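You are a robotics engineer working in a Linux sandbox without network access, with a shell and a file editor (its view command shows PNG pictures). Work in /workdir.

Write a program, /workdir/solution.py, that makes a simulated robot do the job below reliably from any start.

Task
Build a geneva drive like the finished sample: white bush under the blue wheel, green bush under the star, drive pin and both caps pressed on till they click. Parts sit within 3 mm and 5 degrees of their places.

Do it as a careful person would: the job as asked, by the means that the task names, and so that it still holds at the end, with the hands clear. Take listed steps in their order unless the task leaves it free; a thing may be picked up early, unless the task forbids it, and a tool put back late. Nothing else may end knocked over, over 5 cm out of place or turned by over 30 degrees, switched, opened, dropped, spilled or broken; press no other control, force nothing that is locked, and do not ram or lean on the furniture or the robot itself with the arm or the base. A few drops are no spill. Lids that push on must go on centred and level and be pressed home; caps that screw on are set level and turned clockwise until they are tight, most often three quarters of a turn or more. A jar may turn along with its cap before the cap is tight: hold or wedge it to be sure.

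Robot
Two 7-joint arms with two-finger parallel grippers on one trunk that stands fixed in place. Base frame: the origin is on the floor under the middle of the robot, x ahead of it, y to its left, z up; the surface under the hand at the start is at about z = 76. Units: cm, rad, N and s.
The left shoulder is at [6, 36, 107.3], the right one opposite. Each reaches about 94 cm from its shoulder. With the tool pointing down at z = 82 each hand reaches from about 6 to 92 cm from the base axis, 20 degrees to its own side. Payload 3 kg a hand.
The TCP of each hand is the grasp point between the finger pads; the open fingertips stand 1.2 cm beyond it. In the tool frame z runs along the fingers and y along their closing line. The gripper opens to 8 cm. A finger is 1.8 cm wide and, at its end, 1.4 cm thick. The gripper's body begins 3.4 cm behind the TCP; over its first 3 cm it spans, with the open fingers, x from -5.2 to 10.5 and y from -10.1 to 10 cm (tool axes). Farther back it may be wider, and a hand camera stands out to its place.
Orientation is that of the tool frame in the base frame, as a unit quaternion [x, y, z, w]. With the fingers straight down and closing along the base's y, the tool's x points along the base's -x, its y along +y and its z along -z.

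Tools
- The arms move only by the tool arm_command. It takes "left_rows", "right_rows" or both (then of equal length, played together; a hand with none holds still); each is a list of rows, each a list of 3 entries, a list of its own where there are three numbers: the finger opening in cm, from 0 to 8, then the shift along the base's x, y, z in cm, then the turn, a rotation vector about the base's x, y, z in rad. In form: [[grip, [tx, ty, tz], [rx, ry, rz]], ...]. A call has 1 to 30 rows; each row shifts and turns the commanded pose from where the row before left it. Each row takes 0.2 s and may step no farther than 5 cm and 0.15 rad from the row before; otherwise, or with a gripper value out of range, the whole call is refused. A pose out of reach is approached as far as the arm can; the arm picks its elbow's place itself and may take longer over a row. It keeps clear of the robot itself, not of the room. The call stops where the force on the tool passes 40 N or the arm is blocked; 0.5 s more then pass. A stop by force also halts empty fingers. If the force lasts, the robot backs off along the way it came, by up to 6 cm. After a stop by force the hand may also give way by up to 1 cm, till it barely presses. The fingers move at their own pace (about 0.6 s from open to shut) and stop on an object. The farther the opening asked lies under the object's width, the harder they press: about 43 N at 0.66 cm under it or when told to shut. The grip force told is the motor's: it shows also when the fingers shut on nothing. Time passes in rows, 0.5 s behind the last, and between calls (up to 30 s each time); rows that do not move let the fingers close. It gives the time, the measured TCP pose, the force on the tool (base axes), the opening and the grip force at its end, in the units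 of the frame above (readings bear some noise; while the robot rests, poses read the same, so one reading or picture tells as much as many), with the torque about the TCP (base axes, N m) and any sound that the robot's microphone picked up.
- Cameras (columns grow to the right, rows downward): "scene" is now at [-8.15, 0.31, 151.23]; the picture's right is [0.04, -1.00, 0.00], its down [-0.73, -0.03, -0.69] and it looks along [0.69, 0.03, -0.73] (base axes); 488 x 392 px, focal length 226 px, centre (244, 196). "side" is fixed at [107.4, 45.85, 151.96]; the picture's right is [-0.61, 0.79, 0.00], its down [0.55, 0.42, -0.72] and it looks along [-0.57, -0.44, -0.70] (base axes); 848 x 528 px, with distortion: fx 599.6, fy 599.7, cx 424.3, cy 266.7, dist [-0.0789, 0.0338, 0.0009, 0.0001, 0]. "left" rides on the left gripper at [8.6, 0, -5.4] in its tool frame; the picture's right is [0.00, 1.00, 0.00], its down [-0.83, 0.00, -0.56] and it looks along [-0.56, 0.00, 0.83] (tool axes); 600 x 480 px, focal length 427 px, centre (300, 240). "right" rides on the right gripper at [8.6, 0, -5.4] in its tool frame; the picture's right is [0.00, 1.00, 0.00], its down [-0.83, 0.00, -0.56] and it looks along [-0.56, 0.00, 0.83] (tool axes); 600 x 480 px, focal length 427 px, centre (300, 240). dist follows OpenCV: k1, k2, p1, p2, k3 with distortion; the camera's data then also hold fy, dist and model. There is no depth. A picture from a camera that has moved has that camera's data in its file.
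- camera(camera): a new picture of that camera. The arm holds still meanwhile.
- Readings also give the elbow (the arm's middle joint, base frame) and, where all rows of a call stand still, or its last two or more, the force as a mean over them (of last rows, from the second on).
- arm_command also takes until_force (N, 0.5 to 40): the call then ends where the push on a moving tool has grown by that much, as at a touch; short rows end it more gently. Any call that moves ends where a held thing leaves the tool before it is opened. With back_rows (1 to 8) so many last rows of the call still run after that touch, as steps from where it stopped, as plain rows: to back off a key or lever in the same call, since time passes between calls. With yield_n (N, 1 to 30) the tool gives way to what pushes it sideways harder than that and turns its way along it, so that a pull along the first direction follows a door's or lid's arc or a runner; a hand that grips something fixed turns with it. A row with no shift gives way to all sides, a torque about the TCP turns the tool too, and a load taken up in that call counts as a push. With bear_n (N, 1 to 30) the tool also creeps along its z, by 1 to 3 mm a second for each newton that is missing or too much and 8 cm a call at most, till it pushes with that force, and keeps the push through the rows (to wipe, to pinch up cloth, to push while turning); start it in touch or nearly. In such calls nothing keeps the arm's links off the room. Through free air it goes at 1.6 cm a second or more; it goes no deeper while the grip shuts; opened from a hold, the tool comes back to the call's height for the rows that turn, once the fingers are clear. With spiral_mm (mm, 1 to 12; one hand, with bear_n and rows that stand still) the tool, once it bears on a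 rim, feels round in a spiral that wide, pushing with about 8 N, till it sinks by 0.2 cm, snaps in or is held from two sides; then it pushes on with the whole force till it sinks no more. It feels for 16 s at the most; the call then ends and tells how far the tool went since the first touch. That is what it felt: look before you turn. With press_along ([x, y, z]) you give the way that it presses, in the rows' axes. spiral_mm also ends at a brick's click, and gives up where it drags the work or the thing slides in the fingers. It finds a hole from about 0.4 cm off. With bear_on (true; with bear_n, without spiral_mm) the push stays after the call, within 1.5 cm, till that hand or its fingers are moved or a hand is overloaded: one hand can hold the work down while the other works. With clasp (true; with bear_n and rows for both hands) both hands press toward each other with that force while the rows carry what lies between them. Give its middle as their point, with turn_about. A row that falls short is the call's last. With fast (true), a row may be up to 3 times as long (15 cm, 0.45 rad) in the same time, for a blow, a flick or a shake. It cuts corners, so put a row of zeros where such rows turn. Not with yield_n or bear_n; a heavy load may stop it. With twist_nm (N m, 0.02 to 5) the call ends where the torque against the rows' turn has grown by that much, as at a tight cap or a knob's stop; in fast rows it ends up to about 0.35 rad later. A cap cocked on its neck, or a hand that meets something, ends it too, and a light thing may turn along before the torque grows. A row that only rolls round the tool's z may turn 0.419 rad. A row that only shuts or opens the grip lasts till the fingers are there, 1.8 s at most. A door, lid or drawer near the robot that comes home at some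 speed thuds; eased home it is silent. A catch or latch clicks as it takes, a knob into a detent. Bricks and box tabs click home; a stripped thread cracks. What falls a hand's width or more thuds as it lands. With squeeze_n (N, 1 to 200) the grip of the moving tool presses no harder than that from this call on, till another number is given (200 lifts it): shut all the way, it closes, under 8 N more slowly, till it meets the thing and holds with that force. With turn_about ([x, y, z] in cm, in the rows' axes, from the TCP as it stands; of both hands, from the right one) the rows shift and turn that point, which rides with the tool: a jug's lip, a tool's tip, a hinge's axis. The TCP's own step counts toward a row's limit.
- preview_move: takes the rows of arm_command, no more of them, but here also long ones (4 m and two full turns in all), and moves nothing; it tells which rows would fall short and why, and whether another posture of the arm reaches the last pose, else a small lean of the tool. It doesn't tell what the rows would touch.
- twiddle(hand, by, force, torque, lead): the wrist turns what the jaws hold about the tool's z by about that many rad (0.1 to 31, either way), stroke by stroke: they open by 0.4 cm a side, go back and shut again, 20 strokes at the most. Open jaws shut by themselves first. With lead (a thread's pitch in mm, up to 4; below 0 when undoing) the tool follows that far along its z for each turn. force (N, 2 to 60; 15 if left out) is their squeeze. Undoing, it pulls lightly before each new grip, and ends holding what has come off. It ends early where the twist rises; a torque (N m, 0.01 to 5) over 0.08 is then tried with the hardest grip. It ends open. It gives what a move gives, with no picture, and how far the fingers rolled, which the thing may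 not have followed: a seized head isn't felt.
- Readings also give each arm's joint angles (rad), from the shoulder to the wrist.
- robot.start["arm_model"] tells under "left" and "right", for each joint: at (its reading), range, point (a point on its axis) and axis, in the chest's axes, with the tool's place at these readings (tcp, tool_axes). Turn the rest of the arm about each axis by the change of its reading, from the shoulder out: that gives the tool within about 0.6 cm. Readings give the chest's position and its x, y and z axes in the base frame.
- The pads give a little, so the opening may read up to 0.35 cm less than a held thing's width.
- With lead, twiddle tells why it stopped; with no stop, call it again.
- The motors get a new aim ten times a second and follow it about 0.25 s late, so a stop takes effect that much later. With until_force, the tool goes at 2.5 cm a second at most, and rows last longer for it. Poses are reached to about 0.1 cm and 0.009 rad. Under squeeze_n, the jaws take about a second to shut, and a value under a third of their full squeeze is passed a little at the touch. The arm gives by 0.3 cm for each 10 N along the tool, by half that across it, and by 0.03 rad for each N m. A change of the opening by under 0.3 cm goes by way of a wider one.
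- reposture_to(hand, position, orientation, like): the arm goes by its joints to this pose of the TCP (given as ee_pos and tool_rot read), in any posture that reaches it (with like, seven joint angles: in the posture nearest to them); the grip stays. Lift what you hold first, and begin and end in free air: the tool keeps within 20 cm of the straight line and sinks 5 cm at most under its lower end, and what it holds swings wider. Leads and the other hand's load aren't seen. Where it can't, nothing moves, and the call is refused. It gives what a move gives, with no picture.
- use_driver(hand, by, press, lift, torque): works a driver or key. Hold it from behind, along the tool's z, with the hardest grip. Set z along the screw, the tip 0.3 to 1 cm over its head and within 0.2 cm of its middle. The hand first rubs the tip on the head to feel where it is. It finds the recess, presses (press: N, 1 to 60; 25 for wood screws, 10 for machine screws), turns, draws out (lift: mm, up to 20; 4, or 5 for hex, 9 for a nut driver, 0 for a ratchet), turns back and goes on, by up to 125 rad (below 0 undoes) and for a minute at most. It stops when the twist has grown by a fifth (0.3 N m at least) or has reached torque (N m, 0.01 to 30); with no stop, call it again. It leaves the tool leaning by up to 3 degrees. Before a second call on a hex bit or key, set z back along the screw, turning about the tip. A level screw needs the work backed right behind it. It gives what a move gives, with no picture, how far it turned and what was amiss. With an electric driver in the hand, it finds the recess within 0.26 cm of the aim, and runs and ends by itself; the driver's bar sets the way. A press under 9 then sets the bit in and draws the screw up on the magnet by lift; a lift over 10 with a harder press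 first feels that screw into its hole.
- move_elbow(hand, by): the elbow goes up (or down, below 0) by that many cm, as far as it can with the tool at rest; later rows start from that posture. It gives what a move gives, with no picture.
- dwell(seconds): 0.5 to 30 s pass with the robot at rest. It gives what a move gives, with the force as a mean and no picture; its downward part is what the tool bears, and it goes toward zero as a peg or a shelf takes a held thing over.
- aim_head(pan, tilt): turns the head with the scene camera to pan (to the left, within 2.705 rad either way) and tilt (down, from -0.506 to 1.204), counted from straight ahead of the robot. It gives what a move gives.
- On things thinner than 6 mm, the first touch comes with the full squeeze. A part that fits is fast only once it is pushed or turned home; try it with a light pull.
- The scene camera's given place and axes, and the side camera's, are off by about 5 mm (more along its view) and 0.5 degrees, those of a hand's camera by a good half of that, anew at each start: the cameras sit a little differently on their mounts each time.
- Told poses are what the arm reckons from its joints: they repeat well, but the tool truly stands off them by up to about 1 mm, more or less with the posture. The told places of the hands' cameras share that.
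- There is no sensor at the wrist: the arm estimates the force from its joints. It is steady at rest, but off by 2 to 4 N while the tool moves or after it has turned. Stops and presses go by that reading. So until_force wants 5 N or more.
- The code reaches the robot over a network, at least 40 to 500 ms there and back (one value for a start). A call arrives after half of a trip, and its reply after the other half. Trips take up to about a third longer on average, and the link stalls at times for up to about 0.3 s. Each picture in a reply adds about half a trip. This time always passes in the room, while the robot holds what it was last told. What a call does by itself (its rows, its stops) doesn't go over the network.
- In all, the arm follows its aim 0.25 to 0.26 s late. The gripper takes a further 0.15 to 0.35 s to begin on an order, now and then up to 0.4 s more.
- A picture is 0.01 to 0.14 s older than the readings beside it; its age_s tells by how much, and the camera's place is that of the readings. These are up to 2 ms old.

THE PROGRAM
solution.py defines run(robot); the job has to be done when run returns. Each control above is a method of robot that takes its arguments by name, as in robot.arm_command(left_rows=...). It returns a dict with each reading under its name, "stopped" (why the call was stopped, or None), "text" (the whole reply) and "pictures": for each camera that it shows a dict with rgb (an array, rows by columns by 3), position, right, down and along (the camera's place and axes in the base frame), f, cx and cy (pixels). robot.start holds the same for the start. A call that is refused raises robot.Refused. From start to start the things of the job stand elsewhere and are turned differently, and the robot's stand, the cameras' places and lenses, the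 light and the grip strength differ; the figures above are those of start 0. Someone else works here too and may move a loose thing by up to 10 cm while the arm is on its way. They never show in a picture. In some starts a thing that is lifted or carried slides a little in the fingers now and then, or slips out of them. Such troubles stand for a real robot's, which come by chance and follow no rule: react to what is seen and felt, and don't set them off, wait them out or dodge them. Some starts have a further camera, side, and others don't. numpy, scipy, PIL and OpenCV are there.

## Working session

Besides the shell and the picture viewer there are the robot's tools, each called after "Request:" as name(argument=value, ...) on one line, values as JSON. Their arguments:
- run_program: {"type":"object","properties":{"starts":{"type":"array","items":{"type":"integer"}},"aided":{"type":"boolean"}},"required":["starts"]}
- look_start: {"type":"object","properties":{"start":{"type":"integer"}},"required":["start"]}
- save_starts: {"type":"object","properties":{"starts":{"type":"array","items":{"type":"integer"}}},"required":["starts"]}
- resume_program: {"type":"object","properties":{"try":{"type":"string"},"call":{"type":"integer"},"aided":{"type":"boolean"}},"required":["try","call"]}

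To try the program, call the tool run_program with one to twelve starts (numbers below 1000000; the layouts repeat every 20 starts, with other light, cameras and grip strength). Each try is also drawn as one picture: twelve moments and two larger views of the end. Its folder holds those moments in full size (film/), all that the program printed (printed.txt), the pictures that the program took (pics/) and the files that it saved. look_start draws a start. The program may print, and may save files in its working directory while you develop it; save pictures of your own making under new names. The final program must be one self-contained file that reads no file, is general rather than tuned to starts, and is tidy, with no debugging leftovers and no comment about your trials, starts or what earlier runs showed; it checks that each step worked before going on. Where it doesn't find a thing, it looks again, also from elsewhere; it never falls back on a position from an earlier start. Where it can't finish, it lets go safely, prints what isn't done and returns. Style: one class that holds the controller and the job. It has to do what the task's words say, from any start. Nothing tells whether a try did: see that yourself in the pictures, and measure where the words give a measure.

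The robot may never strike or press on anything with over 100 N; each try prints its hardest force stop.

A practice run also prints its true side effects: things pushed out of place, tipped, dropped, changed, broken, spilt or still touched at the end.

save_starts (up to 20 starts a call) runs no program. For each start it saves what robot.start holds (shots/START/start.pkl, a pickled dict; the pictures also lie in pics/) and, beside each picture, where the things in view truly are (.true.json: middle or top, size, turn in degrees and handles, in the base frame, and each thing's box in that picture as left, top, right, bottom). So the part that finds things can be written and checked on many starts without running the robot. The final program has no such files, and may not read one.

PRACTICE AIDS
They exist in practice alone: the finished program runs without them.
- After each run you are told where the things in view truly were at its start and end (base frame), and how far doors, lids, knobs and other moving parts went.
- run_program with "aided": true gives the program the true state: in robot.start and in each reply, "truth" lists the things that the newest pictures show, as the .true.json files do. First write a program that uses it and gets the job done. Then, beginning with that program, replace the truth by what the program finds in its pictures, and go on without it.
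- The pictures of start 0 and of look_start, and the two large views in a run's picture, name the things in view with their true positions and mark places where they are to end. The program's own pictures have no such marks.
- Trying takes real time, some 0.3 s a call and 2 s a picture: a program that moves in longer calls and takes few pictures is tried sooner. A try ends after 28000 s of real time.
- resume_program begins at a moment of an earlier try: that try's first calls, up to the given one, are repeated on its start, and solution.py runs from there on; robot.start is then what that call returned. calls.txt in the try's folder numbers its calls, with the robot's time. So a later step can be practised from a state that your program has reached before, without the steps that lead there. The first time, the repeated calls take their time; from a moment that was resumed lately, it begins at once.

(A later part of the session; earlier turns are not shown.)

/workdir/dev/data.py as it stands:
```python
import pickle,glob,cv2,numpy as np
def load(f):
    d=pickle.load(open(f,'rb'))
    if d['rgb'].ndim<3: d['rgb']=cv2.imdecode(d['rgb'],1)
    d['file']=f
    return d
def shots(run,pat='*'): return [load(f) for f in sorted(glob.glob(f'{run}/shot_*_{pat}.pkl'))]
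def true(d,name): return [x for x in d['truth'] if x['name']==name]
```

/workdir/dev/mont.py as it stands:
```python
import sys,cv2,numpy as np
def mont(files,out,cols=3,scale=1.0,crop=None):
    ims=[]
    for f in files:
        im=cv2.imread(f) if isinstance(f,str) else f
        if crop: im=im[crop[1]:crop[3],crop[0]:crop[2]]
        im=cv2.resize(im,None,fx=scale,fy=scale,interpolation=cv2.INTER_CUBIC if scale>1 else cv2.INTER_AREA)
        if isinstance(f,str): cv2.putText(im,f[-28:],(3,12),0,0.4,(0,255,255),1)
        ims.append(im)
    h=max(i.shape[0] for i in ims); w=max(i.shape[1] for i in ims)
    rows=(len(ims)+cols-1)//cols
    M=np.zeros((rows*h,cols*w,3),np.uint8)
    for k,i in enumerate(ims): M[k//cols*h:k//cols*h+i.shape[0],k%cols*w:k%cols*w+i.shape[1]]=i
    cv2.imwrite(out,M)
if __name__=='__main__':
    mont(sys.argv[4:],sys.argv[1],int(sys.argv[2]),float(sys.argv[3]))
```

```bash
cd /workdir/dev; python3 - <<'E'
from data import *
from scipy.spatial.transform import Rotation as Rot
np.set_printoptions(precision=3,suppress=True,linewidth=160)
a=0.5972
M=Rot.from_matrix(np.array([[0,1,0],[-np.cos(a),0,-np.sin(a)],[-np.sin(a),0,np.cos(a)]]).T)
for s in (1,):
  D=shots(f'../runs/004_start{s}')
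  for h in ('left','right'):
    for d in [d for d in D if d['hand']==h][:17]:
        Rt=Rot.from_quat(d['last'][h+'_tool_rot']); Rc=Rot.from_matrix(np.array([d['right'],d['down'],d['along']]).T)*M.inv()
        p=np.array(d['last'][h+'_ee_pos'])
        print(h[0],d['file'][-12:-4],p,round((Rt*Rot.from_quat([0,1,0,0])).as_euler('ZYX')[0],2),d['position']-p-Rc.apply([8.62,0,-5.41]),d['position']-p-Rt.apply([8.62,0,-5.41]),((Rc*Rt.inv()).as_rotvec()*1000).round(1),d['last']['chest position'])
E
```

```text
l 1_survey [ 54.48  18.   114.52] -0.0 [ 0.141  0.014 -0.01 ] [0.169 0.019 0.012] [-0.5  3.5 -0.1] [-0.01, -0.0, 107.31]
l _009_cal [ 54.12   5.65 101.99] -0.56 [0.101 0.051 0.041] [0.105 0.071 0.033] [-1.5 -0.3 -1.5] [-0.01, -0.0, 107.31]
l _010_cal [57.82 -1.07 90.84] 0.93 [0.076 0.002 0.036] [0.078 0.004 0.04 ] [ 0.2  1.1 -0.6] [0.0, -0.0, 107.31]
l _011_cal [54.44  5.54 88.53] -0.56 [ 0.084 -0.014  0.015] [ 0.087 -0.002 -0.003] [-1.8 -0.9 -0.9] [-0.01, 0.01, 107.31]
l _012_cal [61.61  4.84 89.92] -2.06 [0.103 0.042 0.024] [0.097 0.04  0.031] [ 0.7 -0.5  0.5] [-0.01, -0.0, 107.31]
l _013_cal [63.67  0.85 90.71] 2.82 [0.068 0.014 0.045] [0.062 0.012 0.053] [-0.6 -0.8 -0.7] [-0.01, -0.0, 107.31]
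l _014_cal [58.05  2.75 91.07] 2.82 [0.11  0.01  0.021] [0.109 0.009 0.021] [ 0.6 -0.3  0.9] [-0.01, -0.0, 107.31]
l 015_far0 [48.46 30.76 87.81] 1.05 [ 0.125 -0.016 -0.003] [ 0.117 -0.001  0.011] [-1.1  1.4 -2.1] [-0.01, -0.0, 107.31]
l 16_near0 [48.49 30.81 80.2 ] 1.04 [ 0.078 -0.005  0.003] [ 0.06   0.003 -0.   ] [-0.1 -0.9 -1.8] [0.0, -0.0, 107.31]
l 17_grip0 [48.58 30.77 77.31] 1.04 [ 0.09  -0.001  0.008] [ 0.097 -0.003  0.011] [-0.2  0.3  0.7] [-0.02, -0.01, 107.31]
l 18_over0 [60.87  6.44 84.74] -0.87 [0.104 0.016 0.027] [0.103 0.012 0.03 ] [ 1.2 -0.9 -0.5] [-0.01, -0.0, 107.31]
l 19_done0 [60.93  6.39 89.76] -0.87 [ 0.067  0.009 -0.004] [0.077 0.007 0.009] [ 0.5  1.7 -0.2] [-0.01, -0.0, 107.31]
l 020_far1 [ 45.19 -16.38  87.73] 0.52 [0.114 0.021 0.029] [0.103 0.037 0.027] [-0.8 -0.8 -1.5] [-0.01, -0.0, 107.31]
l 21_near1 [ 45.2  -16.37  81.88] 0.52 [0.127 0.002 0.032] [0.125 0.008 0.033] [-0.4 -0.1 -0.5] [-0.01, -0.0, 107.31]
l 22_grip1 [ 45.34 -16.43  79.25] 0.53 [ 0.096 -0.015  0.015] [0.088 0.003 0.019] [-0.9  0.  -1.8] [-0.02, -0.0, 107.31]
l 23_over1 [60.97  6.42 86.51] -0.94 [0.089 0.005 0.017] [ 0.093 -0.001  0.028] [ 1.2  0.4 -0.2] [-0.01, -0.0, 107.31]
l 24_done1 [60.95  6.37 90.  ] -0.95 [0.069 0.001 0.017] [ 0.07  -0.006  0.028] [1.3 0.3 0.1] [-0.01, -0.0, 107.31]
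r 2_survey [ 54.5  -18.08 114.57] -0.0 [-0.044  0.042 -0.05 ] [-0.049  0.043 -0.054] [-0.7 -0.6  0.8] [-0.01, -0.0, 107.31]
r _003_cal [ 54.23  -2.04 102.  ] 0.61 [-0.029 -0.044 -0.053] [-0.027 -0.032 -0.043] [ 0.1  1.7 -2. ] [-0.01, -0.0, 107.31]
r _004_cal [57.58  4.92 90.77] -0.89 [-0.027 -0.008  0.003] [-0.027 -0.011  0.006] [0.1 0.5 0.3] [-0.01, -0.0, 107.31]
r _005_cal [54.58 -1.84 88.49] 0.62 [-0.044  0.003 -0.024] [-0.057  0.02  -0.029] [ 0.7 -0.2 -2.3] [-0.01, -0.01, 107.31]
r _006_cal [61.62 -0.71 89.96] 2.11 [-0.039 -0.034 -0.009] [-0.054 -0.038 -0.002] [-0.7 -0.4 -1.8] [-0.01, -0.0, 107.31]
r _007_cal [63.55  3.35 90.7 ] -2.77 [-0.052 -0.019 -0.019] [-0.053 -0.032 -0.01 ] [-0.7 -1.4 -2.1] [-0.01, -0.0, 107.31]
r _008_cal [57.99  1.17 91.05] -2.77 [-0.036 -0.015 -0.046] [-0.025 -0.022 -0.051] [ 0.7  1.3 -0.2] [-0.01, -0.0, 107.31]
r 030_far3 [ 70.1  -20.9   87.93] -0.0 [-0.066 -0.018 -0.046] [-0.068 -0.008 -0.05 ] [-0.1 -0.3 -1. ] [0.0, -0.0, 107.31]
r 31_near3 [ 70.14 -20.91  81.24] -0.0 [-0.048 -0.047 -0.033] [-0.046 -0.038 -0.028] [-1.2  0.6 -0.4] [-0.01, -0.0, 107.31]
r 32_grip3 [ 70.08 -20.85  78.22] -0.0 [-0.029 -0.015 -0.014] [-0.034 -0.008 -0.027] [-0.6 -1.3 -0.5] [-0.01, -0.0, 107.31]
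r 33_over3 [60.69 -0.67 85.8 ] 1.1 [-0.041 -0.029 -0.026] [-0.056 -0.021 -0.025] [-0.2  0.  -1.8] [-0.01, -0.0, 107.31]
r 34_done3 [60.89 -0.57 89.92] 1.1 [-0.068 -0.033 -0.049] [-0.086 -0.021 -0.045] [-0.4  0.2 -2.3] [-0.01, -0.0, 107.31]
r 035_far4 [49.3  25.41 87.98] 1.22 [-0.062  0.019 -0.065] [-0.059  0.027 -0.051] [-1.4  0.9 -0.2] [-0.01, 0.01, 107.31]
r 36_near4 [49.38 25.43 82.52] 1.22 [-0.065 -0.02  -0.002] [-0.061 -0.018  0.005] [-0.3  1.1 -0.2] [-0.01, -0.0, 107.31]
r 37_grip4 [49.33 25.45 79.56] 1.22 [-0.05  -0.009 -0.062] [-0.041 -0.008 -0.055] [-0.2  1.6  0. ] [-0.01, -0.0, 107.31]
r 38_over4 [60.84  9.86 83.98] 1.05 [-0.06  -0.007 -0.015] [-0.066  0.01   0.004] [-2.2  0.3 -1.1] [-0.01, -0.0, 107.31]
r 39_done4 [60.84  9.98 89.17] 1.05 [-0.03  -0.049 -0.049] [-0.041 -0.044 -0.051] [-0.3 -1.  -0.8] [-0.01, -0.0, 107.31]
```

```bash
cd /workdir/dev; cat > p1_model.py <<'E'
"""Builds the geneva drive: bushes, wheels, drive pin and caps, each found and checked by sight.

Lengths are in cm and angles in rad. A pose is a 4 x 4 matrix; a part's own frame has its origin
in the middle of its underside and z up its axis.
"""
from itertools import product
from types import SimpleNamespace as Record

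import cv2
import numpy as np
from numpy.linalg import inv, norm
from scipy.spatial.transform import Rotation

# ---------------------------------------------------------------------------------- geometry

UP = np.array([0.0, 0.0, 1.0])
TURN = 2 * np.pi


def frame(at=(0, 0, 0), turn=(0, 0, 0)):
    """The pose with this origin and rotation vector."""
    pose = np.eye(4)
    pose[:3, :3] = cv2.Rodrigues(np.array(turn, float))[0]
    pose[:3, 3] = at
    return pose


def placed(pose, points):
    return np.asarray(points, float) @ pose[:3, :3].T + pose[:3, 3]


def shifted(pose, by):
    return frame(by) @ pose


def turned(pose, turn, about):
    return frame(about, turn) @ frame(-np.asarray(about)) @ pose


def turn_between(start, end):
    return Rotation.from_matrix(end[:3, :3] @ start[:3, :3].T).as_rotvec()


def unit(vectors):
    return vectors / np.maximum(norm(vectors, axis=-1, keepdims=True), 1e-9)


def wrapped(angle, period=TURN):
    return (angle + period / 2) % period - period / 2


def tilt_of(pose):
    return np.arccos(np.clip(pose[2, 2], -1, 1))


def levelled(pose):
    """The pose after the shortest turn about its origin that sets its z upright."""
    axis = np.cross(pose[:3, 2], UP)
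    return turned(pose, unit(axis if norm(axis) > 1e-6 else pose[:3, 0]) * tilt_of(pose), pose[:3, 3])


def yaw_of(pose):
    level = levelled(pose)
    return np.arctan2(level[1, 0], level[0, 0])


# ------------------------------------------------------------------------------------ shapes
# An outline is a function that gives the signed distance from it, negative inside. A slab is an
# outline drawn up through levels (height, inset), and a shape is a list of slabs.

SHAFT_GAP = 7.0
CRANK = 3.5


def disc(radius, bore=-9.0, at=(0, 0)):
    def outline(x, y):
        out = np.hypot(x - at[0], y - at[1])
        return np.maximum(out - radius, bore - out)
    return outline


def rectangle(half_x, half_y, at=(0, 0)):
    return lambda x, y: np.maximum(abs(x - at[0]) - half_x, abs(y - at[1]) - half_y)


def crank_disc(x, y):
    return np.maximum(disc(4.5, 0.4)(x, y), 0.41 - np.hypot(x - CRANK, y))


def locking_disc(x, y):
    return np.maximum(disc(2.5, 0.4)(x, y), 6.2 - np.hypot(x - SHAFT_GAP, y))


def star_plate(x, y):
    out, angle = np.hypot(x, y), abs(wrapped(np.arctan2(y, x), TURN / 6))
    x, y = out * np.cos(angle), out * np.sin(angle)
    slot = np.hypot(np.minimum(x - 3.455, 0), y) - 0.425
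    flank = np.hypot(x - SHAFT_GAP * np.cos(TURN / 12), y - SHAFT_GAP / 2) - 2.545
    return np.maximum(np.maximum(out - 6.07, 0.4 - out), -np.minimum(slot, flank))


def slab(outline, *levels, spacing=0.15, extent=7.0):
    def outward(xy):
        x, y = xy.T
        return unit(np.c_[outline(x + 0.01, y) - outline(x - 0.01, y),
                          outline(x, y + 0.01) - outline(x, y - 0.01)])

    grid = np.arange(-extent, extent, spacing / 4)
    filled = (outline(*np.meshgrid(grid, grid)) < 0).astype(np.uint8)
    loops = cv2.findContours(filled, cv2.RETR_LIST, cv2.CHAIN_APPROX_NONE)[0]
    loops = [grid[loop[::4, 0]] for loop in loops]
    xy = np.vstack(loops)
    xy -= outward(xy) * outline(*xy.T)[:, None]
    ends = np.cumsum([len(loop) for loop in loops])
    following = np.concatenate([np.roll(run, -1) for run in np.split(np.arange(len(xy)), ends[:-1])])
    heights, insets = np.array([(level, 0) if np.isscalar(level) else level for level in levels]).T
    return Record(outline=outline, heights=heights, insets=insets, xy=xy, outward=outward(xy),
                  following=following, spacing=spacing, radius=norm(xy, axis=1).max())


def blocked(shape, points, rays):
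    """Which of the rays from these points run into the shape."""
    hit = np.zeros(len(points), bool)
    climb = np.where(abs(rays[:, 2]) < 1e-6, 1e-6, rays[:, 2])[:, None]
    for layer in shape:
        span = np.sort((layer.heights[[0, -1]] - points[:, 2:]) / climb, axis=1)
        abreast = -(points * rays)[:, :2].sum(1, keepdims=True) / np.maximum(1 - climb ** 2, 1e-6)
        across = layer.radius / np.sqrt(np.maximum(1 - climb ** 2, 1e-6))
        span = np.maximum(np.clip(span, abreast - across, abreast + across), 0)
        steps = span[:, :1] + np.diff(span) * np.linspace(0.1, 0.98, 12) ** 2
        x, y, z = (points[:, None] + steps[..., None] * rays[:, None]).T
        inside = layer.outline(x, y) + np.interp(z, layer.heights, layer.insets) < -0.008
        hit |= (inside & (z > layer.heights[0] + 0.003) & (z < layer.heights[-1] - 0.003)).any(0)
    return hit


def contour(shape, eye):
    """Points and tangents of the edges seen from eye, and which of them lie on the silhouette."""
    points, tangents = [], []
    for layer in shape:
        count = len(layer.xy)
        for height, inset in zip(layer.heights, layer.insets):
            points.append(np.c_[layer.xy - inset * layer.outward, np.full(count, height)])
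            tangents.append(np.c_[-layer.outward[:, 1], layer.outward[:, 0], np.zeros(count)])
        facing = ((layer.xy - eye[:2]) * layer.outward).sum(1)
        wall = layer.heights[layer.insets == 0]
        heights = np.arange(wall[0] + layer.spacing / 2, wall[-1], layer.spacing)
        for here in np.flatnonzero(facing * facing[layer.following] < 0):
            there = layer.following[here]
            share = facing[here] / (facing[here] - facing[there])
            xy = layer.xy[here] + share * (layer.xy[there] - layer.xy[here])
            points.append(np.c_[np.tile(xy, (len(heights), 1)), heights])
            tangents.append(np.tile(UP, (len(heights), 1)))
    points, tangents = np.vstack(points), np.vstack(tangents)
    rays = unit(eye - points)
    seen = ~blocked(shape, points, rays)
    return points[seen], tangents[seen], ~blocked(shape, points[seen], -rays[seen])


def bush(height):
    return [slab(disc(1.1, 0.4), (0, 0.06), 0.06, height - 0.06, (height, 0.06))]


WHITE_BUSH, GREEN_BUSH = bush(1.0), bush(2.0)
DRIVE_WHEEL = [slab(crank_disc, 0, 0.8), slab(locking_disc, 0.8, 1.65, (1.8, 0.15), spacing=0.3),
               slab(disc(0.8, 0.4), 1.8, 2.9)]
STAR_WHEEL = [slab(star_plate, 0, 0.8, spacing=0.3), slab(disc(1.1, 0.4), 0.8, 1.9)]
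DRIVE_PIN = [slab(disc(0.35), (0, 0.06), 0.06, 2.2), slab(disc(0.85), 2.2, 4.25, (4.4, 0.15))]
SHAFT_CAP = [slab(disc(0.9, 0.38), (0, 0.06), 0.06, 0.95), slab(disc(0.9), 0.95, 1.42, (1.48, 0.06))]
PIN_REST = [slab(disc(1.9, 0.42), 0, 1.34, (1.4, 0.06))]

# The board's frame lies in the middle of its top, with the label toward -x.
BOARD_HALF, BOARD_THICKNESS, SHAFT_HEIGHT = (8.0, 11.0), 2.0, 5.0
WHEEL_SHAFT, STAR_SHAFT = (0.8, 4.5), (0.8, -2.5)
BOARD_TOP = [slab(rectangle(*BOARD_HALF), 0, spacing=0.6, extent=12),
             slab(rectangle(0.615, 4.742, (-7.122, 0)), 0.055, spacing=0.4, extent=12)]
E
cat > p2_vision.py <<'E'


# ------------------------------------------------------------------------------------ vision
# A view is a hand camera's picture with the tool's pose and the camera's mount on the tool.

def make_view(picture, tool, mount, opening):
    rgb = np.ascontiguousarray(picture["rgb"], np.uint8)
    lens = np.array([[picture["f"], 0, picture["cx"]],
                     [0, picture.get("fy", picture["f"]), picture["cy"]], [0, 0, 1.0]])
    if picture.get("dist") is not None:
        rgb = cv2.undistort(rgb, lens, np.asarray(picture["dist"], float))
    tone = np.log(cv2.GaussianBlur(rgb.astype(np.float32), (0, 0), 0.8) + 25)
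    gx, gy = (cv2.Sobel(tone, -1, *order, scale=1 / 8) for order in ((1, 0), (0, 1)))
    xx, xy, yy = (gx * gx).mean(2), (gx * gy).mean(2), (gy * gy).mean(2)
    grain = max(0.012, 3 * float(np.sqrt(np.median(xx + yy))))
    edge_field = np.dstack([xx - yy, 2 * xy]) / (xx + yy + grain ** 2)[..., None]

    smooth = cv2.GaussianBlur(rgb.astype(np.float32), (0, 0), 1.0)
    pixels = smooth[::4, ::4].reshape(-1, 3)
    grey = pixels[(np.ptp(pixels, axis=1) < 0.3 * pixels.max(1)) & (pixels.max(1) < 250)]
    cast = grey.mean(0) / grey.mean() if len(grey) > 100 else np.ones(3, np.float32)
    hsv = cv2.cvtColor(smooth / cast, cv2.COLOR_RGB2HSV)
    return Record(tool=tool, mount=mount, opening=opening, lens=lens, tone=tone, grain=grain,
                  edge_field=edge_field, hsv=hsv, size=np.array(rgb.shape[1::-1]))


def eye_of(view):
    return placed(view.tool, view.mount[:3, 3])


def pixels_of(view, points, camera=None):
    camera = view.tool @ view.mount if camera is None else camera
    seen = (np.asarray(points) - camera[:3, 3]) @ camera[:3, :3] @ view.lens.T
    return seen[..., :2] / np.maximum(seen[..., 2:], 0.1)


def ray_of(view, pixel):
    return unit((view.tool @ view.mount)[:3, :3] @ inv(view.lens) @ [*pixel, 1])


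def point_at(view, pixel, height):
    eye, ray = eye_of(view), ray_of(view, pixel)
    return eye + ray * (height - eye[2]) / min(ray[2], -0.05)


def in_sight(view, points):
    """Which points lie in the picture and not behind a finger."""
    pixels = pixels_of(view, points)
    framed = ((pixels > 3) & (pixels < view.size - 4)).all(-1)
    eye = view.mount[:3, 3]
    way = placed(inv(view.tool), points) - eye
    depth = np.minimum(way[..., :1], -1e-3)
    front, back = (eye + way * np.minimum((x - eye[0]) / depth, 1) for x in (0.9, -0.9))
    covered = ((way[..., 0] < 0.9 - eye[0]) & (front[..., 2] < 1.15)
               & (abs(back[..., 1]) > view.opening / 2 - 0.1)
               & (abs(front[..., 1]) < view.opening / 2 + np.where(front[..., 2] > -0.6, 1.6, 3.0)))
    return framed & ~covered


def sample(image, pixels):
    """The image's values at an array (a, b, 2) of pixels."""
    return cv2.remap(image, pixels.astype(np.float32), None, cv2.INTER_LINEAR,
                     borderMode=cv2.BORDER_REPLICATE)


def normals_of(view, points, tangents):
    along = unit(pixels_of(view, points + 0.01 * tangents) - pixels_of(view, points))
    return along[:, ::-1] * [1, -1]


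def trace(view, shape, pose, others=()):
    """The shape's visible edge points: in its own frame and in the picture."""
    eye = eye_of(view)
    own, tangents, silhouette = contour(shape, placed(inv(pose), eye))
    points = placed(pose, own)
    seen = in_sight(view, points)
    for other_shape, other_pose in others:
        local = placed(inv(other_pose), points)
        seen &= ~blocked(other_shape, local, unit(placed(inv(other_pose), eye) - local))
    return Record(own=own[seen], silhouette=silhouette[seen], share=seen.mean(),
                  pixels=pixels_of(view, points[seen]),
                  normals=normals_of(view, points[seen], tangents[seen] @ pose[:3, :3].T))


def edge_match(view, edges, shifts=((0, 0),)):
    """For each shift and edge point, how well the picture shows an edge there (-1 to 1)."""
    x, y = edges.normals.T
    field = sample(view.edge_field, edges.pixels + np.array(shifts)[:, None])
    return field[..., 0] * (x * x - y * y) + field[..., 1] * 2 * x * y


def nearest_edges(view, pixels, normals, reach):
    """The picture's edges within reach along the normals, and which of them are real."""
    steps = np.arange(-reach - 1, reach + 1.1, 0.5)
    across = pixels[:, None] + steps[:, None] * normals[:, None]
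    beside = normals[:, None, ::-1] * [1, -1]
    profile = sum(sample(view.tone, across + side * beside) for side in (-1, 0, 1)) / 3
    slope = norm(profile[:, 2:] - profile[:, :-2], axis=2) / np.sqrt(3)
    before, peak, after, steps = slope[:, :-2], slope[:, 1:-1], slope[:, 2:], steps[2:-2]
    merit = np.sqrt(peak) * (peak >= np.maximum(before, after)) * np.exp(-0.5 * (steps / reach) ** 2)
    best = np.arange(len(pixels)), merit.argmax(1)
    bend = np.minimum(before[best] - 2 * peak[best] + after[best], -1e-9)
    offset = steps[best[1]] + np.clip(0.25 * (before[best] - after[best]) / bend, -0.5, 0.5)
    return pixels + offset[:, None] * normals, (merit[best] > 0) & (peak[best] > 0.8 * view.grain)


def solve(misfit, guess, weights, spread, scale):
    """Robust least squares on pixel misfits, with the unknowns held toward zero by spread."""
    guess, stiffness = np.array(guess, float), np.diag(1 / np.square(spread))
    for _ in range(3):
        error = misfit(guess)
        slopes = np.array([misfit(guess + step) - error for step in 1e-5 * np.eye(len(guess))]) / 1e-5
        weighted = slopes * weights / (1 + (error / scale) ** 2)
        guess -= np.linalg.solve(weighted @ slopes.T + stiffness, weighted @ error + stiffness @ guess)
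    return guess


def refine(views, shape, pose, spread, reaches=(5, 3, 2, 2), others=(), pivot=(0, 0, 0)):
    """Fits a pose to the edges. spread is how far it may shift and turn along the base's axes."""
    about = placed(pose, pivot)

    def moved(change):
        return shifted(turned(pose, change[3:], about), change[:3])

    def misfit(change):
        now = moved(change)
        return np.concatenate([((pixels_of(view, placed(now, own)) - found) * normals).sum(1)
                               for view, own, found, normals in matches])

    change = np.zeros(6)
    for reach in reaches:
        matches, weights = [], []
        for view in views:
            edges = trace(view, shape, moved(change), others)
            if len(edges.own) > 10:
                found, real = nearest_edges(view, edges.pixels, edges.normals, reach)
                matches.append((view, edges.own[real], found[real], edges.normals[real]))
                weights.append(np.where(edges.silhouette[real], 1, 0.4) * 60 / max(60, len(real)))
        if matches:
            change = solve(misfit, change, np.concatenate(weights), spread, max(0.7, reach / 3))
    return moved(change)


def plan_view(view, image, middle, half, cell):
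    """The image as seen from straight above on the level of middle, and that grid's points."""
    steps = np.arange(-half, half, cell)
    points = np.dstack([*np.meshgrid(steps, steps), np.zeros((len(steps), len(steps)))]) + middle
    return sample(image, pixels_of(view, points)), points


def finger_edges(opening):
    """Points and tangents on each finger: its tip's edge and the seam between pad and steel."""
    tip = [(0.9, opening / 2 + y, 0.98, 0, 1, 0) for y in np.linspace(0.3, 0.85, 8)]
    seam = [(0.9, opening / 2 + 0.952, z, 0, 0, 1) for z in np.linspace(-0.4, 0.7, 8)]
    edges = np.array(tip + seam)
    return np.hsplit(np.vstack([edges, edges * [1, -1, 1, 1, 1, 1]]), 2)


def calibrate(views, board):
    """Fits one hand camera's mount (in place) and the board's pose to views from all round it.

    Gives the board's pose and the median misfit in pixels.
    """
    mount = views[0].mount
    nominal = mount.copy()
    spread = [0.4, 0.4, 0.6, 0.01, 0.01, 0.01, 1, 1, 1, 0.002, 0.002, 0.05]

    def unpack(change):
        return nominal @ frame(change[:3], change[3:6]), board @ frame(change[6:9], change[9:])

    def misfit(change):
        new_mount, new_board = unpack(change)
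        return np.concatenate([
            ((pixels_of(view, placed(new_board if on_board else view.tool, own), view.tool @ new_mount)
              - found) * normals).sum(1) for view, on_board, own, found, normals in matches])

    def match(view, on_board, own, pixels, normals, reach, weight):
        if len(own):
            found, real = nearest_edges(view, pixels, normals, reach)
            matches.append((view, on_board, own[real], found[real], normals[real]))
            weights.append(np.full(real.sum(), weight))

    change = np.zeros(12)
    for reach in (40, 20, 10, 5, 3, 2, 2):
        matches, weights = [], []
        pose = unpack(change)[1]
        for view in views:
            edges = trace(view, BOARD_TOP if reach <= 5 else BOARD_TOP[:1], pose)
            eye = placed(inv(pose), eye_of(view))
            on_rim = abs(edges.own[:, :2]) > np.array(BOARD_HALF) - 0.01
            far_side = ((edges.own - eye)[:, :2] * np.sign(edges.own[:, :2]) * on_rim).sum(1) > 0
            use = far_side | (reach <= 5)
            match(view, True, edges.own[use], edges.pixels[use], edges.normals[use], reach, 0.2)
            if reach <= 3:
                own, tangents = finger_edges(view.opening)
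                points = placed(view.tool, own)
                normals = normals_of(view, points, tangents @ view.tool[:3, :3].T)
                match(view, False, own, pixels_of(view, points), normals, 2 * reach, 3.0)
        change = solve(misfit, change, np.concatenate(weights), spread, max(1, reach / 3))
        mount[:] = unpack(change)[0]
    return levelled(unpack(change)[1]), np.median(abs(misfit(change)))
E
cat > lib.py <<'E'
import os,glob
_here=os.path.dirname(os.path.abspath(__file__))
for _f in sorted(glob.glob(_here+'/p[0-9]_*.py')): exec(compile(open(_f).read(),_f,'exec'))
from data import *
from mont import mont
np.set_printoptions(precision=3,suppress=True,linewidth=170)
_a=0.5972
NOM=np.eye(4); NOM[:3,:3]=np.array([[0,1,0],[-np.cos(_a),0,-np.sin(_a)],[-np.sin(_a),0,np.cos(_a)]]).T; NOM[:3,3]=[8.62,0,-5.41]
def view_of(d,mount,mode='b'):
    h=d['hand']; cam=np.eye(4); cam[:3,:3]=Rotation.from_matrix(np.array([d['right'],d['down'],d['along']]).T).as_matrix(); cam[:3,3]=d['position']
    tool=cam@inv(NOM)
    if mode=='b': tool[:3,3]=d['last'][h+'_ee_pos']
    v=make_view(d,tool,mount,d['last'][h+'_gripper_width']); v.d=d
    return v
def draw(v,items,scale=3,half=None,centre=None):
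    im=cv2.resize(v.d['rgb'][...,::-1],None,fx=scale,fy=scale,interpolation=cv2.INTER_CUBIC); allp=[]
    for shape,pose in items:
        e=trace(v,shape,pose); allp.append(e.pixels)
        for u,s in zip(e.pixels,e.silhouette): cv2.circle(im,tuple(int(a) for a in np.round((u+.5)*scale-.5)),1,(0,255,0) if s else (255,0,255),-1)
    if half:
        P=np.vstack(allp) if len(np.vstack(allp)) else np.array([[300,240]]); c=((P.min(0)+P.max(0))/2*scale).astype(int) if centre is None else (np.array(centre)*scale).astype(int)
        im=cv2.getRectSubPix(im,(2*half,2*half),(float(c[0])+.5,float(c[1])+.5))
    return im
E
cat > t1.py <<'E'
from lib import *
import time
C={}
for s in (0,1,3,9,11,17):
    D=shots(f'../runs/004_start{s}','cal')
    for h in ('left','right'):
      for mode in 'ab':
        m=NOM.copy(); vs=[view_of(d,m,mode) for d in D if d['hand']==h]
        c=true(vs[0].d,'geneva drive board')[0]['centre']; t=time.time()
        b,e=calibrate(vs,frame([c[0]+.4,c[1]-.4,78],[0,0,.02]))
        print(s,h[0],mode,(inv(NOM)@m)[:3,3],turn_between(NOM,m)*1000,b[:3,3]-[c[0],c[1],78],round(yaw_of(b)*1000,1),e.round(2),round(time.time()-t,2))
        C[s,h]=m,b
pickle.dump(C,open('C.pkl','wb'))
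E
python3 t1.py
```

```text
0 l a [-0.04  -0.057  0.694] [6.046 4.332 0.733] [ 0.013 -0.113  0.065] 1.6 0.2 0.1
0 l b [-0.065 -0.055  0.694] [ 4.672  4.537 -0.963] [-0.002 -0.003  0.018] 3.0 0.23 0.1
0 r a [ 0.117 -0.029 -0.407] [-6.83  -5.055  1.213] [ 0.002  0.03  -0.034] 1.6 0.23 0.1
0 r b [ 0.092 -0.027 -0.409] [-8.324 -4.747 -0.278] [ 0.015 -0.039 -0.001] 2.3 0.18 0.1
1 l a [-0.012  0.002  0.159] [-3.205 -8.171  3.085] [0.144 0.002 0.132] -0.0 0.29 0.1
1 l b [-0.018  0.005  0.157] [-3.449 -7.912  2.624] [ 0.051 -0.004  0.107] 0.5 0.27 0.1
1 r a [ 0.019  0.041 -0.042] [ 1.567 -7.04   7.61 ] [0.006 0.008 0.083] -2.1 0.29 0.1
1 r b [ 0.016  0.042 -0.043] [ 1.371 -6.917  7.351] [0.045 0.025 0.103] -2.3 0.32 0.1
3 l a [ 0.445 -0.027 -0.826] [ 0.79  -3.55   1.704] [-0.045 -0.084  0.028] -0.7 0.27 0.1
3 l b [ 0.46  -0.029 -0.823] [ 1.638 -3.802  2.618] [ 0.046 -0.061  0.005] -1.4 0.28 0.1
3 r a [-0.076 -0.064  0.354] [  4.853 -12.283  -0.667] [ 0.067 -0.036 -0.018] -0.2 0.22 0.1
3 r b [-0.068 -0.061  0.352] [  5.291 -11.891  -0.111] [ 0.008 -0.043  0.017] -0.4 0.2 0.09
9 l a [-0.111 -0.408 -0.364] [-0.519 -3.809  0.679] [-0.066 -0.023  0.005] 0.2 0.28 0.1
9 l b [-0.095 -0.404 -0.366] [ 0.292 -3.432  1.694] [ 0.023 -0.029 -0.026] -0.8 0.32 0.1
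9 r a [-0.212 -0.034 -0.313] [-5.96  -0.401 -3.801] [ 0.121 -0.032  0.02 ] -1.1 0.33 0.09
9 r b [-0.202 -0.038 -0.311] [-5.458 -0.818 -3.189] [ 0.062 -0.047  0.042] -1.6 0.31 0.09
11 l a [-0.231  0.254 -0.468] [1.768 0.121 1.555] [0.065 0.02  0.089] -0.8 0.23 0.1
11 l b [-0.236  0.262 -0.471] [1.448 0.967 1.274] [ 0.005 -0.05   0.068] -0.5 0.25 0.1
11 r a [ 0.164  0.114 -0.103] [-1.935 -5.072 -3.681] [-0.029 -0.014 -0.02 ] 0.5 0.32 0.09
11 r b [ 0.164  0.111 -0.101] [-2.019 -5.345 -3.698] [ 0.015 -0.012 -0.011] 0.4 0.31 0.1
17 l a [-0.228 -0.129  0.11 ] [ 2.201 -3.646 -0.117] [0.031 0.048 0.037] 0.8 0.3 0.1
17 l b [-0.226 -0.139  0.114] [ 2.366 -4.623  0.037] [ 0.008 -0.004  0.031] 0.4 0.28 0.1
17 r a [ 0.007 -0.175 -0.129] [ 5.404 -4.909 -0.783] [-0.092 -0.081 -0.057] -1.1 0.18 0.1
17 r b [ 0.015 -0.172 -0.131] [ 5.865 -4.552 -0.307] [-0.058 -0.048 -0.043] -1.4 0.15 0.1
```

```bash
cd /workdir; ls; ls dev; ls runs; wc -l dev/*.py; cat dev/p1_model.py
```

```text
dev
pics
runs
shots
solution.py
start0
C.pkl
K.pkl
base.py
data.py
g1.py
g2.py
g3.py
g4.py
g5.py
geo.py
kl.npy
kr.npy
lib.py
m.png
m2.png
m3.png
mont.py
p1_model.py
p2_vision.py
skel.py
t1.py
002_start0
003_start2
004_start0
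004_start1
004_start11
004_start17
004_start3
004_start9
   34 dev/base.py
    8 dev/data.py
   15 dev/g1.py
   21 dev/g2.py
   32 dev/g3.py
   27 dev/g4.py
   27 dev/g5.py
   56 dev/geo.py
   23 dev/lib.py
   16 dev/mont.py
  176 dev/p1_model.py
  201 dev/p2_vision.py
  159 dev/skel.py
   13 dev/t1.py
  808 total
"""Builds the geneva drive: bushes, wheels, drive pin and caps, each found and checked by sight.

Lengths are in cm and angles in rad. A pose is a 4 x 4 matrix; a part's own frame has its origin
in the middle of its underside and z up its axis.
"""
from itertools import product
from types import SimpleNamespace as Record

import cv2
import numpy as np
from numpy.linalg import inv, norm
from scipy.spatial.transform import Rotation

# ---------------------------------------------------------------------------------- geometry

UP = np.array([0.0, 0.0, 1.0])
TURN = 2 * np.pi


def frame(at=(0, 0, 0), turn=(0, 0, 0)):
    """The pose with this origin and rotation vector."""
    pose = np.eye(4)
    pose[:3, :3] = cv2.Rodrigues(np.array(turn, float))[0]
    pose[:3, 3] = at
    return pose


def placed(pose, points):
    return np.asarray(points, float) @ pose[:3, :3].T + pose[:3, 3]


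def shifted(pose, by):
    return frame(by) @ pose


def turned(pose, turn, about):
    return frame(about, turn) @ frame(-np.asarray(about)) @ pose


def turn_between(start, end):
    return Rotation.from_matrix(end[:3, :3] @ start[:3, :3].T).as_rotvec()


def unit(vectors):
    return vectors / np.maximum(norm(vectors, axis=-1, keepdims=True), 1e-9)


def wrapped(angle, period=TURN):
    return (angle + period / 2) % period - period / 2


def tilt_of(pose):
    return np.arccos(np.clip(pose[2, 2], -1, 1))


def levelled(pose):
    """The pose after the shortest turn about its origin that sets its z upright."""
    axis = np.cross(pose[:3, 2], UP)
    return turned(pose, unit(axis if norm(axis) > 1e-6 else pose[:3, 0]) * tilt_of(pose), pose[:3, 3])


def yaw_of(pose):
    level = levelled(pose)
    return np.arctan2(level[1, 0], level[0, 0])


# ------------------------------------------------------------------------------------ shapes
# An outline is a function that gives the signed distance from it, negative inside. A slab is an
# outline drawn up through levels (height, inset), and a shape is a list of slabs.

SHAFT_GAP = 7.0
CRANK = 3.5


def disc(radius, bore=-9.0, at=(0, 0)):
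    def outline(x, y):
        out = np.hypot(x - at[0], y - at[1])
        return np.maximum(out - radius, bore - out)
    return outline


def rectangle(half_x, half_y, at=(0, 0)):
    return lambda x, y: np.maximum(abs(x - at[0]) - half_x, abs(y - at[1]) - half_y)


def crank_disc(x, y):
    return np.maximum(disc(4.5, 0.4)(x, y), 0.41 - np.hypot(x - CRANK, y))


def locking_disc(x, y):
    return np.maximum(disc(2.5, 0.4)(x, y), 6.2 - np.hypot(x - SHAFT_GAP, y))


def star_plate(x, y):
    out, angle = np.hypot(x, y), abs(wrapped(np.arctan2(y, x), TURN / 6))
    x, y = out * np.cos(angle), out * np.sin(angle)
    slot = np.hypot(np.minimum(x - 3.455, 0), y) - 0.425
    flank = np.hypot(x - SHAFT_GAP * np.cos(TURN / 12), y - SHAFT_GAP / 2) - 2.545
    return np.maximum(np.maximum(out - 6.07, 0.4 - out), -np.minimum(slot, flank))


def slab(outline, *levels, spacing=0.15, extent=7.0):
    def outward(xy):
        x, y = xy.T
        return unit(np.c_[outline(x + 0.01, y) - outline(x - 0.01, y),
                          outline(x, y + 0.01) - outline(x, y - 0.01)])

    grid = np.arange(-extent, extent, spacing / 4)
    filled = (outline(*np.meshgrid(grid, grid)) < 0).astype(np.uint8)
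    loops = cv2.findContours(filled, cv2.RETR_LIST, cv2.CHAIN_APPROX_NONE)[0]
    loops = [grid[loop[::4, 0]] for loop in loops]
    xy = np.vstack(loops)
    xy -= outward(xy) * outline(*xy.T)[:, None]
    ends = np.cumsum([len(loop) for loop in loops])
    following = np.concatenate([np.roll(run, -1) for run in np.split(np.arange(len(xy)), ends[:-1])])
    heights, insets = np.array([(level, 0) if np.isscalar(level) else level for level in levels]).T
    return Record(outline=outline, heights=heights, insets=insets, xy=xy, outward=outward(xy),
                  following=following, spacing=spacing, radius=norm(xy, axis=1).max())


def blocked(shape, points, rays):
    """Which of the rays from these points run into the shape."""
    hit = np.zeros(len(points), bool)
    climb = np.where(abs(rays[:, 2]) < 1e-6, 1e-6, rays[:, 2])[:, None]
    for layer in shape:
        span = np.sort((layer.heights[[0, -1]] - points[:, 2:]) / climb, axis=1)
        abreast = -(points * rays)[:, :2].sum(1, keepdims=True) / np.maximum(1 - climb ** 2, 1e-6)
        across = layer.radius / np.sqrt(np.maximum(1 - climb ** 2, 1e-6))
        span = np.maximum(np.clip(span, abreast - across, abreast + across), 0)
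        steps = span[:, :1] + np.diff(span) * np.linspace(0.1, 0.98, 12) ** 2
        x, y, z = (points[:, None] + steps[..., None] * rays[:, None]).T
        inside = layer.outline(x, y) + np.interp(z, layer.heights, layer.insets) < -0.008
        hit |= (inside & (z > layer.heights[0] + 0.003) & (z < layer.heights[-1] - 0.003)).any(0)
    return hit


def contour(shape, eye):
    """Points and tangents of the edges seen from eye, and which of them lie on the silhouette."""
    points, tangents = [], []
    for layer in shape:
        count = len(layer.xy)
        for height, inset in zip(layer.heights, layer.insets):
            points.append(np.c_[layer.xy - inset * layer.outward, np.full(count, height)])
            tangents.append(np.c_[-layer.outward[:, 1], layer.outward[:, 0], np.zeros(count)])
        facing = ((layer.xy - eye[:2]) * layer.outward).sum(1)
        wall = layer.heights[layer.insets == 0]
        heights = np.arange(wall[0] + layer.spacing / 2, wall[-1], layer.spacing)
        for here in np.flatnonzero(facing * facing[layer.following] < 0):
            there = layer.following[here]
            share = facing[here] / (facing[here] - facing[there])
            xy = layer.xy[here] + share * (layer.xy[there] - layer.xy[here])
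            points.append(np.c_[np.tile(xy, (len(heights), 1)), heights])
            tangents.append(np.tile(UP, (len(heights), 1)))
    points, tangents = np.vstack(points), np.vstack(tangents)
    rays = unit(eye - points)
    seen = ~blocked(shape, points, rays)
    return points[seen], tangents[seen], ~blocked(shape, points[seen], -rays[seen])


def bush(height):
    return [slab(disc(1.1, 0.4), (0, 0.06), 0.06, height - 0.06, (height, 0.06))]


WHITE_BUSH, GREEN_BUSH = bush(1.0), bush(2.0)
DRIVE_WHEEL = [slab(crank_disc, 0, 0.8), slab(locking_disc, 0.8, 1.65, (1.8, 0.15), spacing=0.3),
               slab(disc(0.8, 0.4), 1.8, 2.9)]
STAR_WHEEL = [slab(star_plate, 0, 0.8, spacing=0.3), slab(disc(1.1, 0.4), 0.8, 1.9)]
DRIVE_PIN = [slab(disc(0.35), (0, 0.06), 0.06, 2.2), slab(disc(0.85), 2.2, 4.25, (4.4, 0.15))]
SHAFT_CAP = [slab(disc(0.9, 0.38), (0, 0.06), 0.06, 0.95), slab(disc(0.9), 0.95, 1.42, (1.48, 0.06))]
PIN_REST = [slab(disc(1.9, 0.42), 0, 1.34, (1.4, 0.06))]

# The board's frame lies in the middle of its top, with the label toward -x.
BOARD_HALF, BOARD_THICKNESS, SHAFT_HEIGHT = (8.0, 11.0), 2.0, 5.0
WHEEL_SHAFT, STAR_SHAFT = (0.8, 4.5), (0.8, -2.5)
BOARD_TOP = [slab(rectangle(*BOARD_HALF), 0, spacing=0.6, extent=12),
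             slab(rectangle(0.615, 4.742, (-7.122, 0)), 0.055, spacing=0.4, extent=12)]
```

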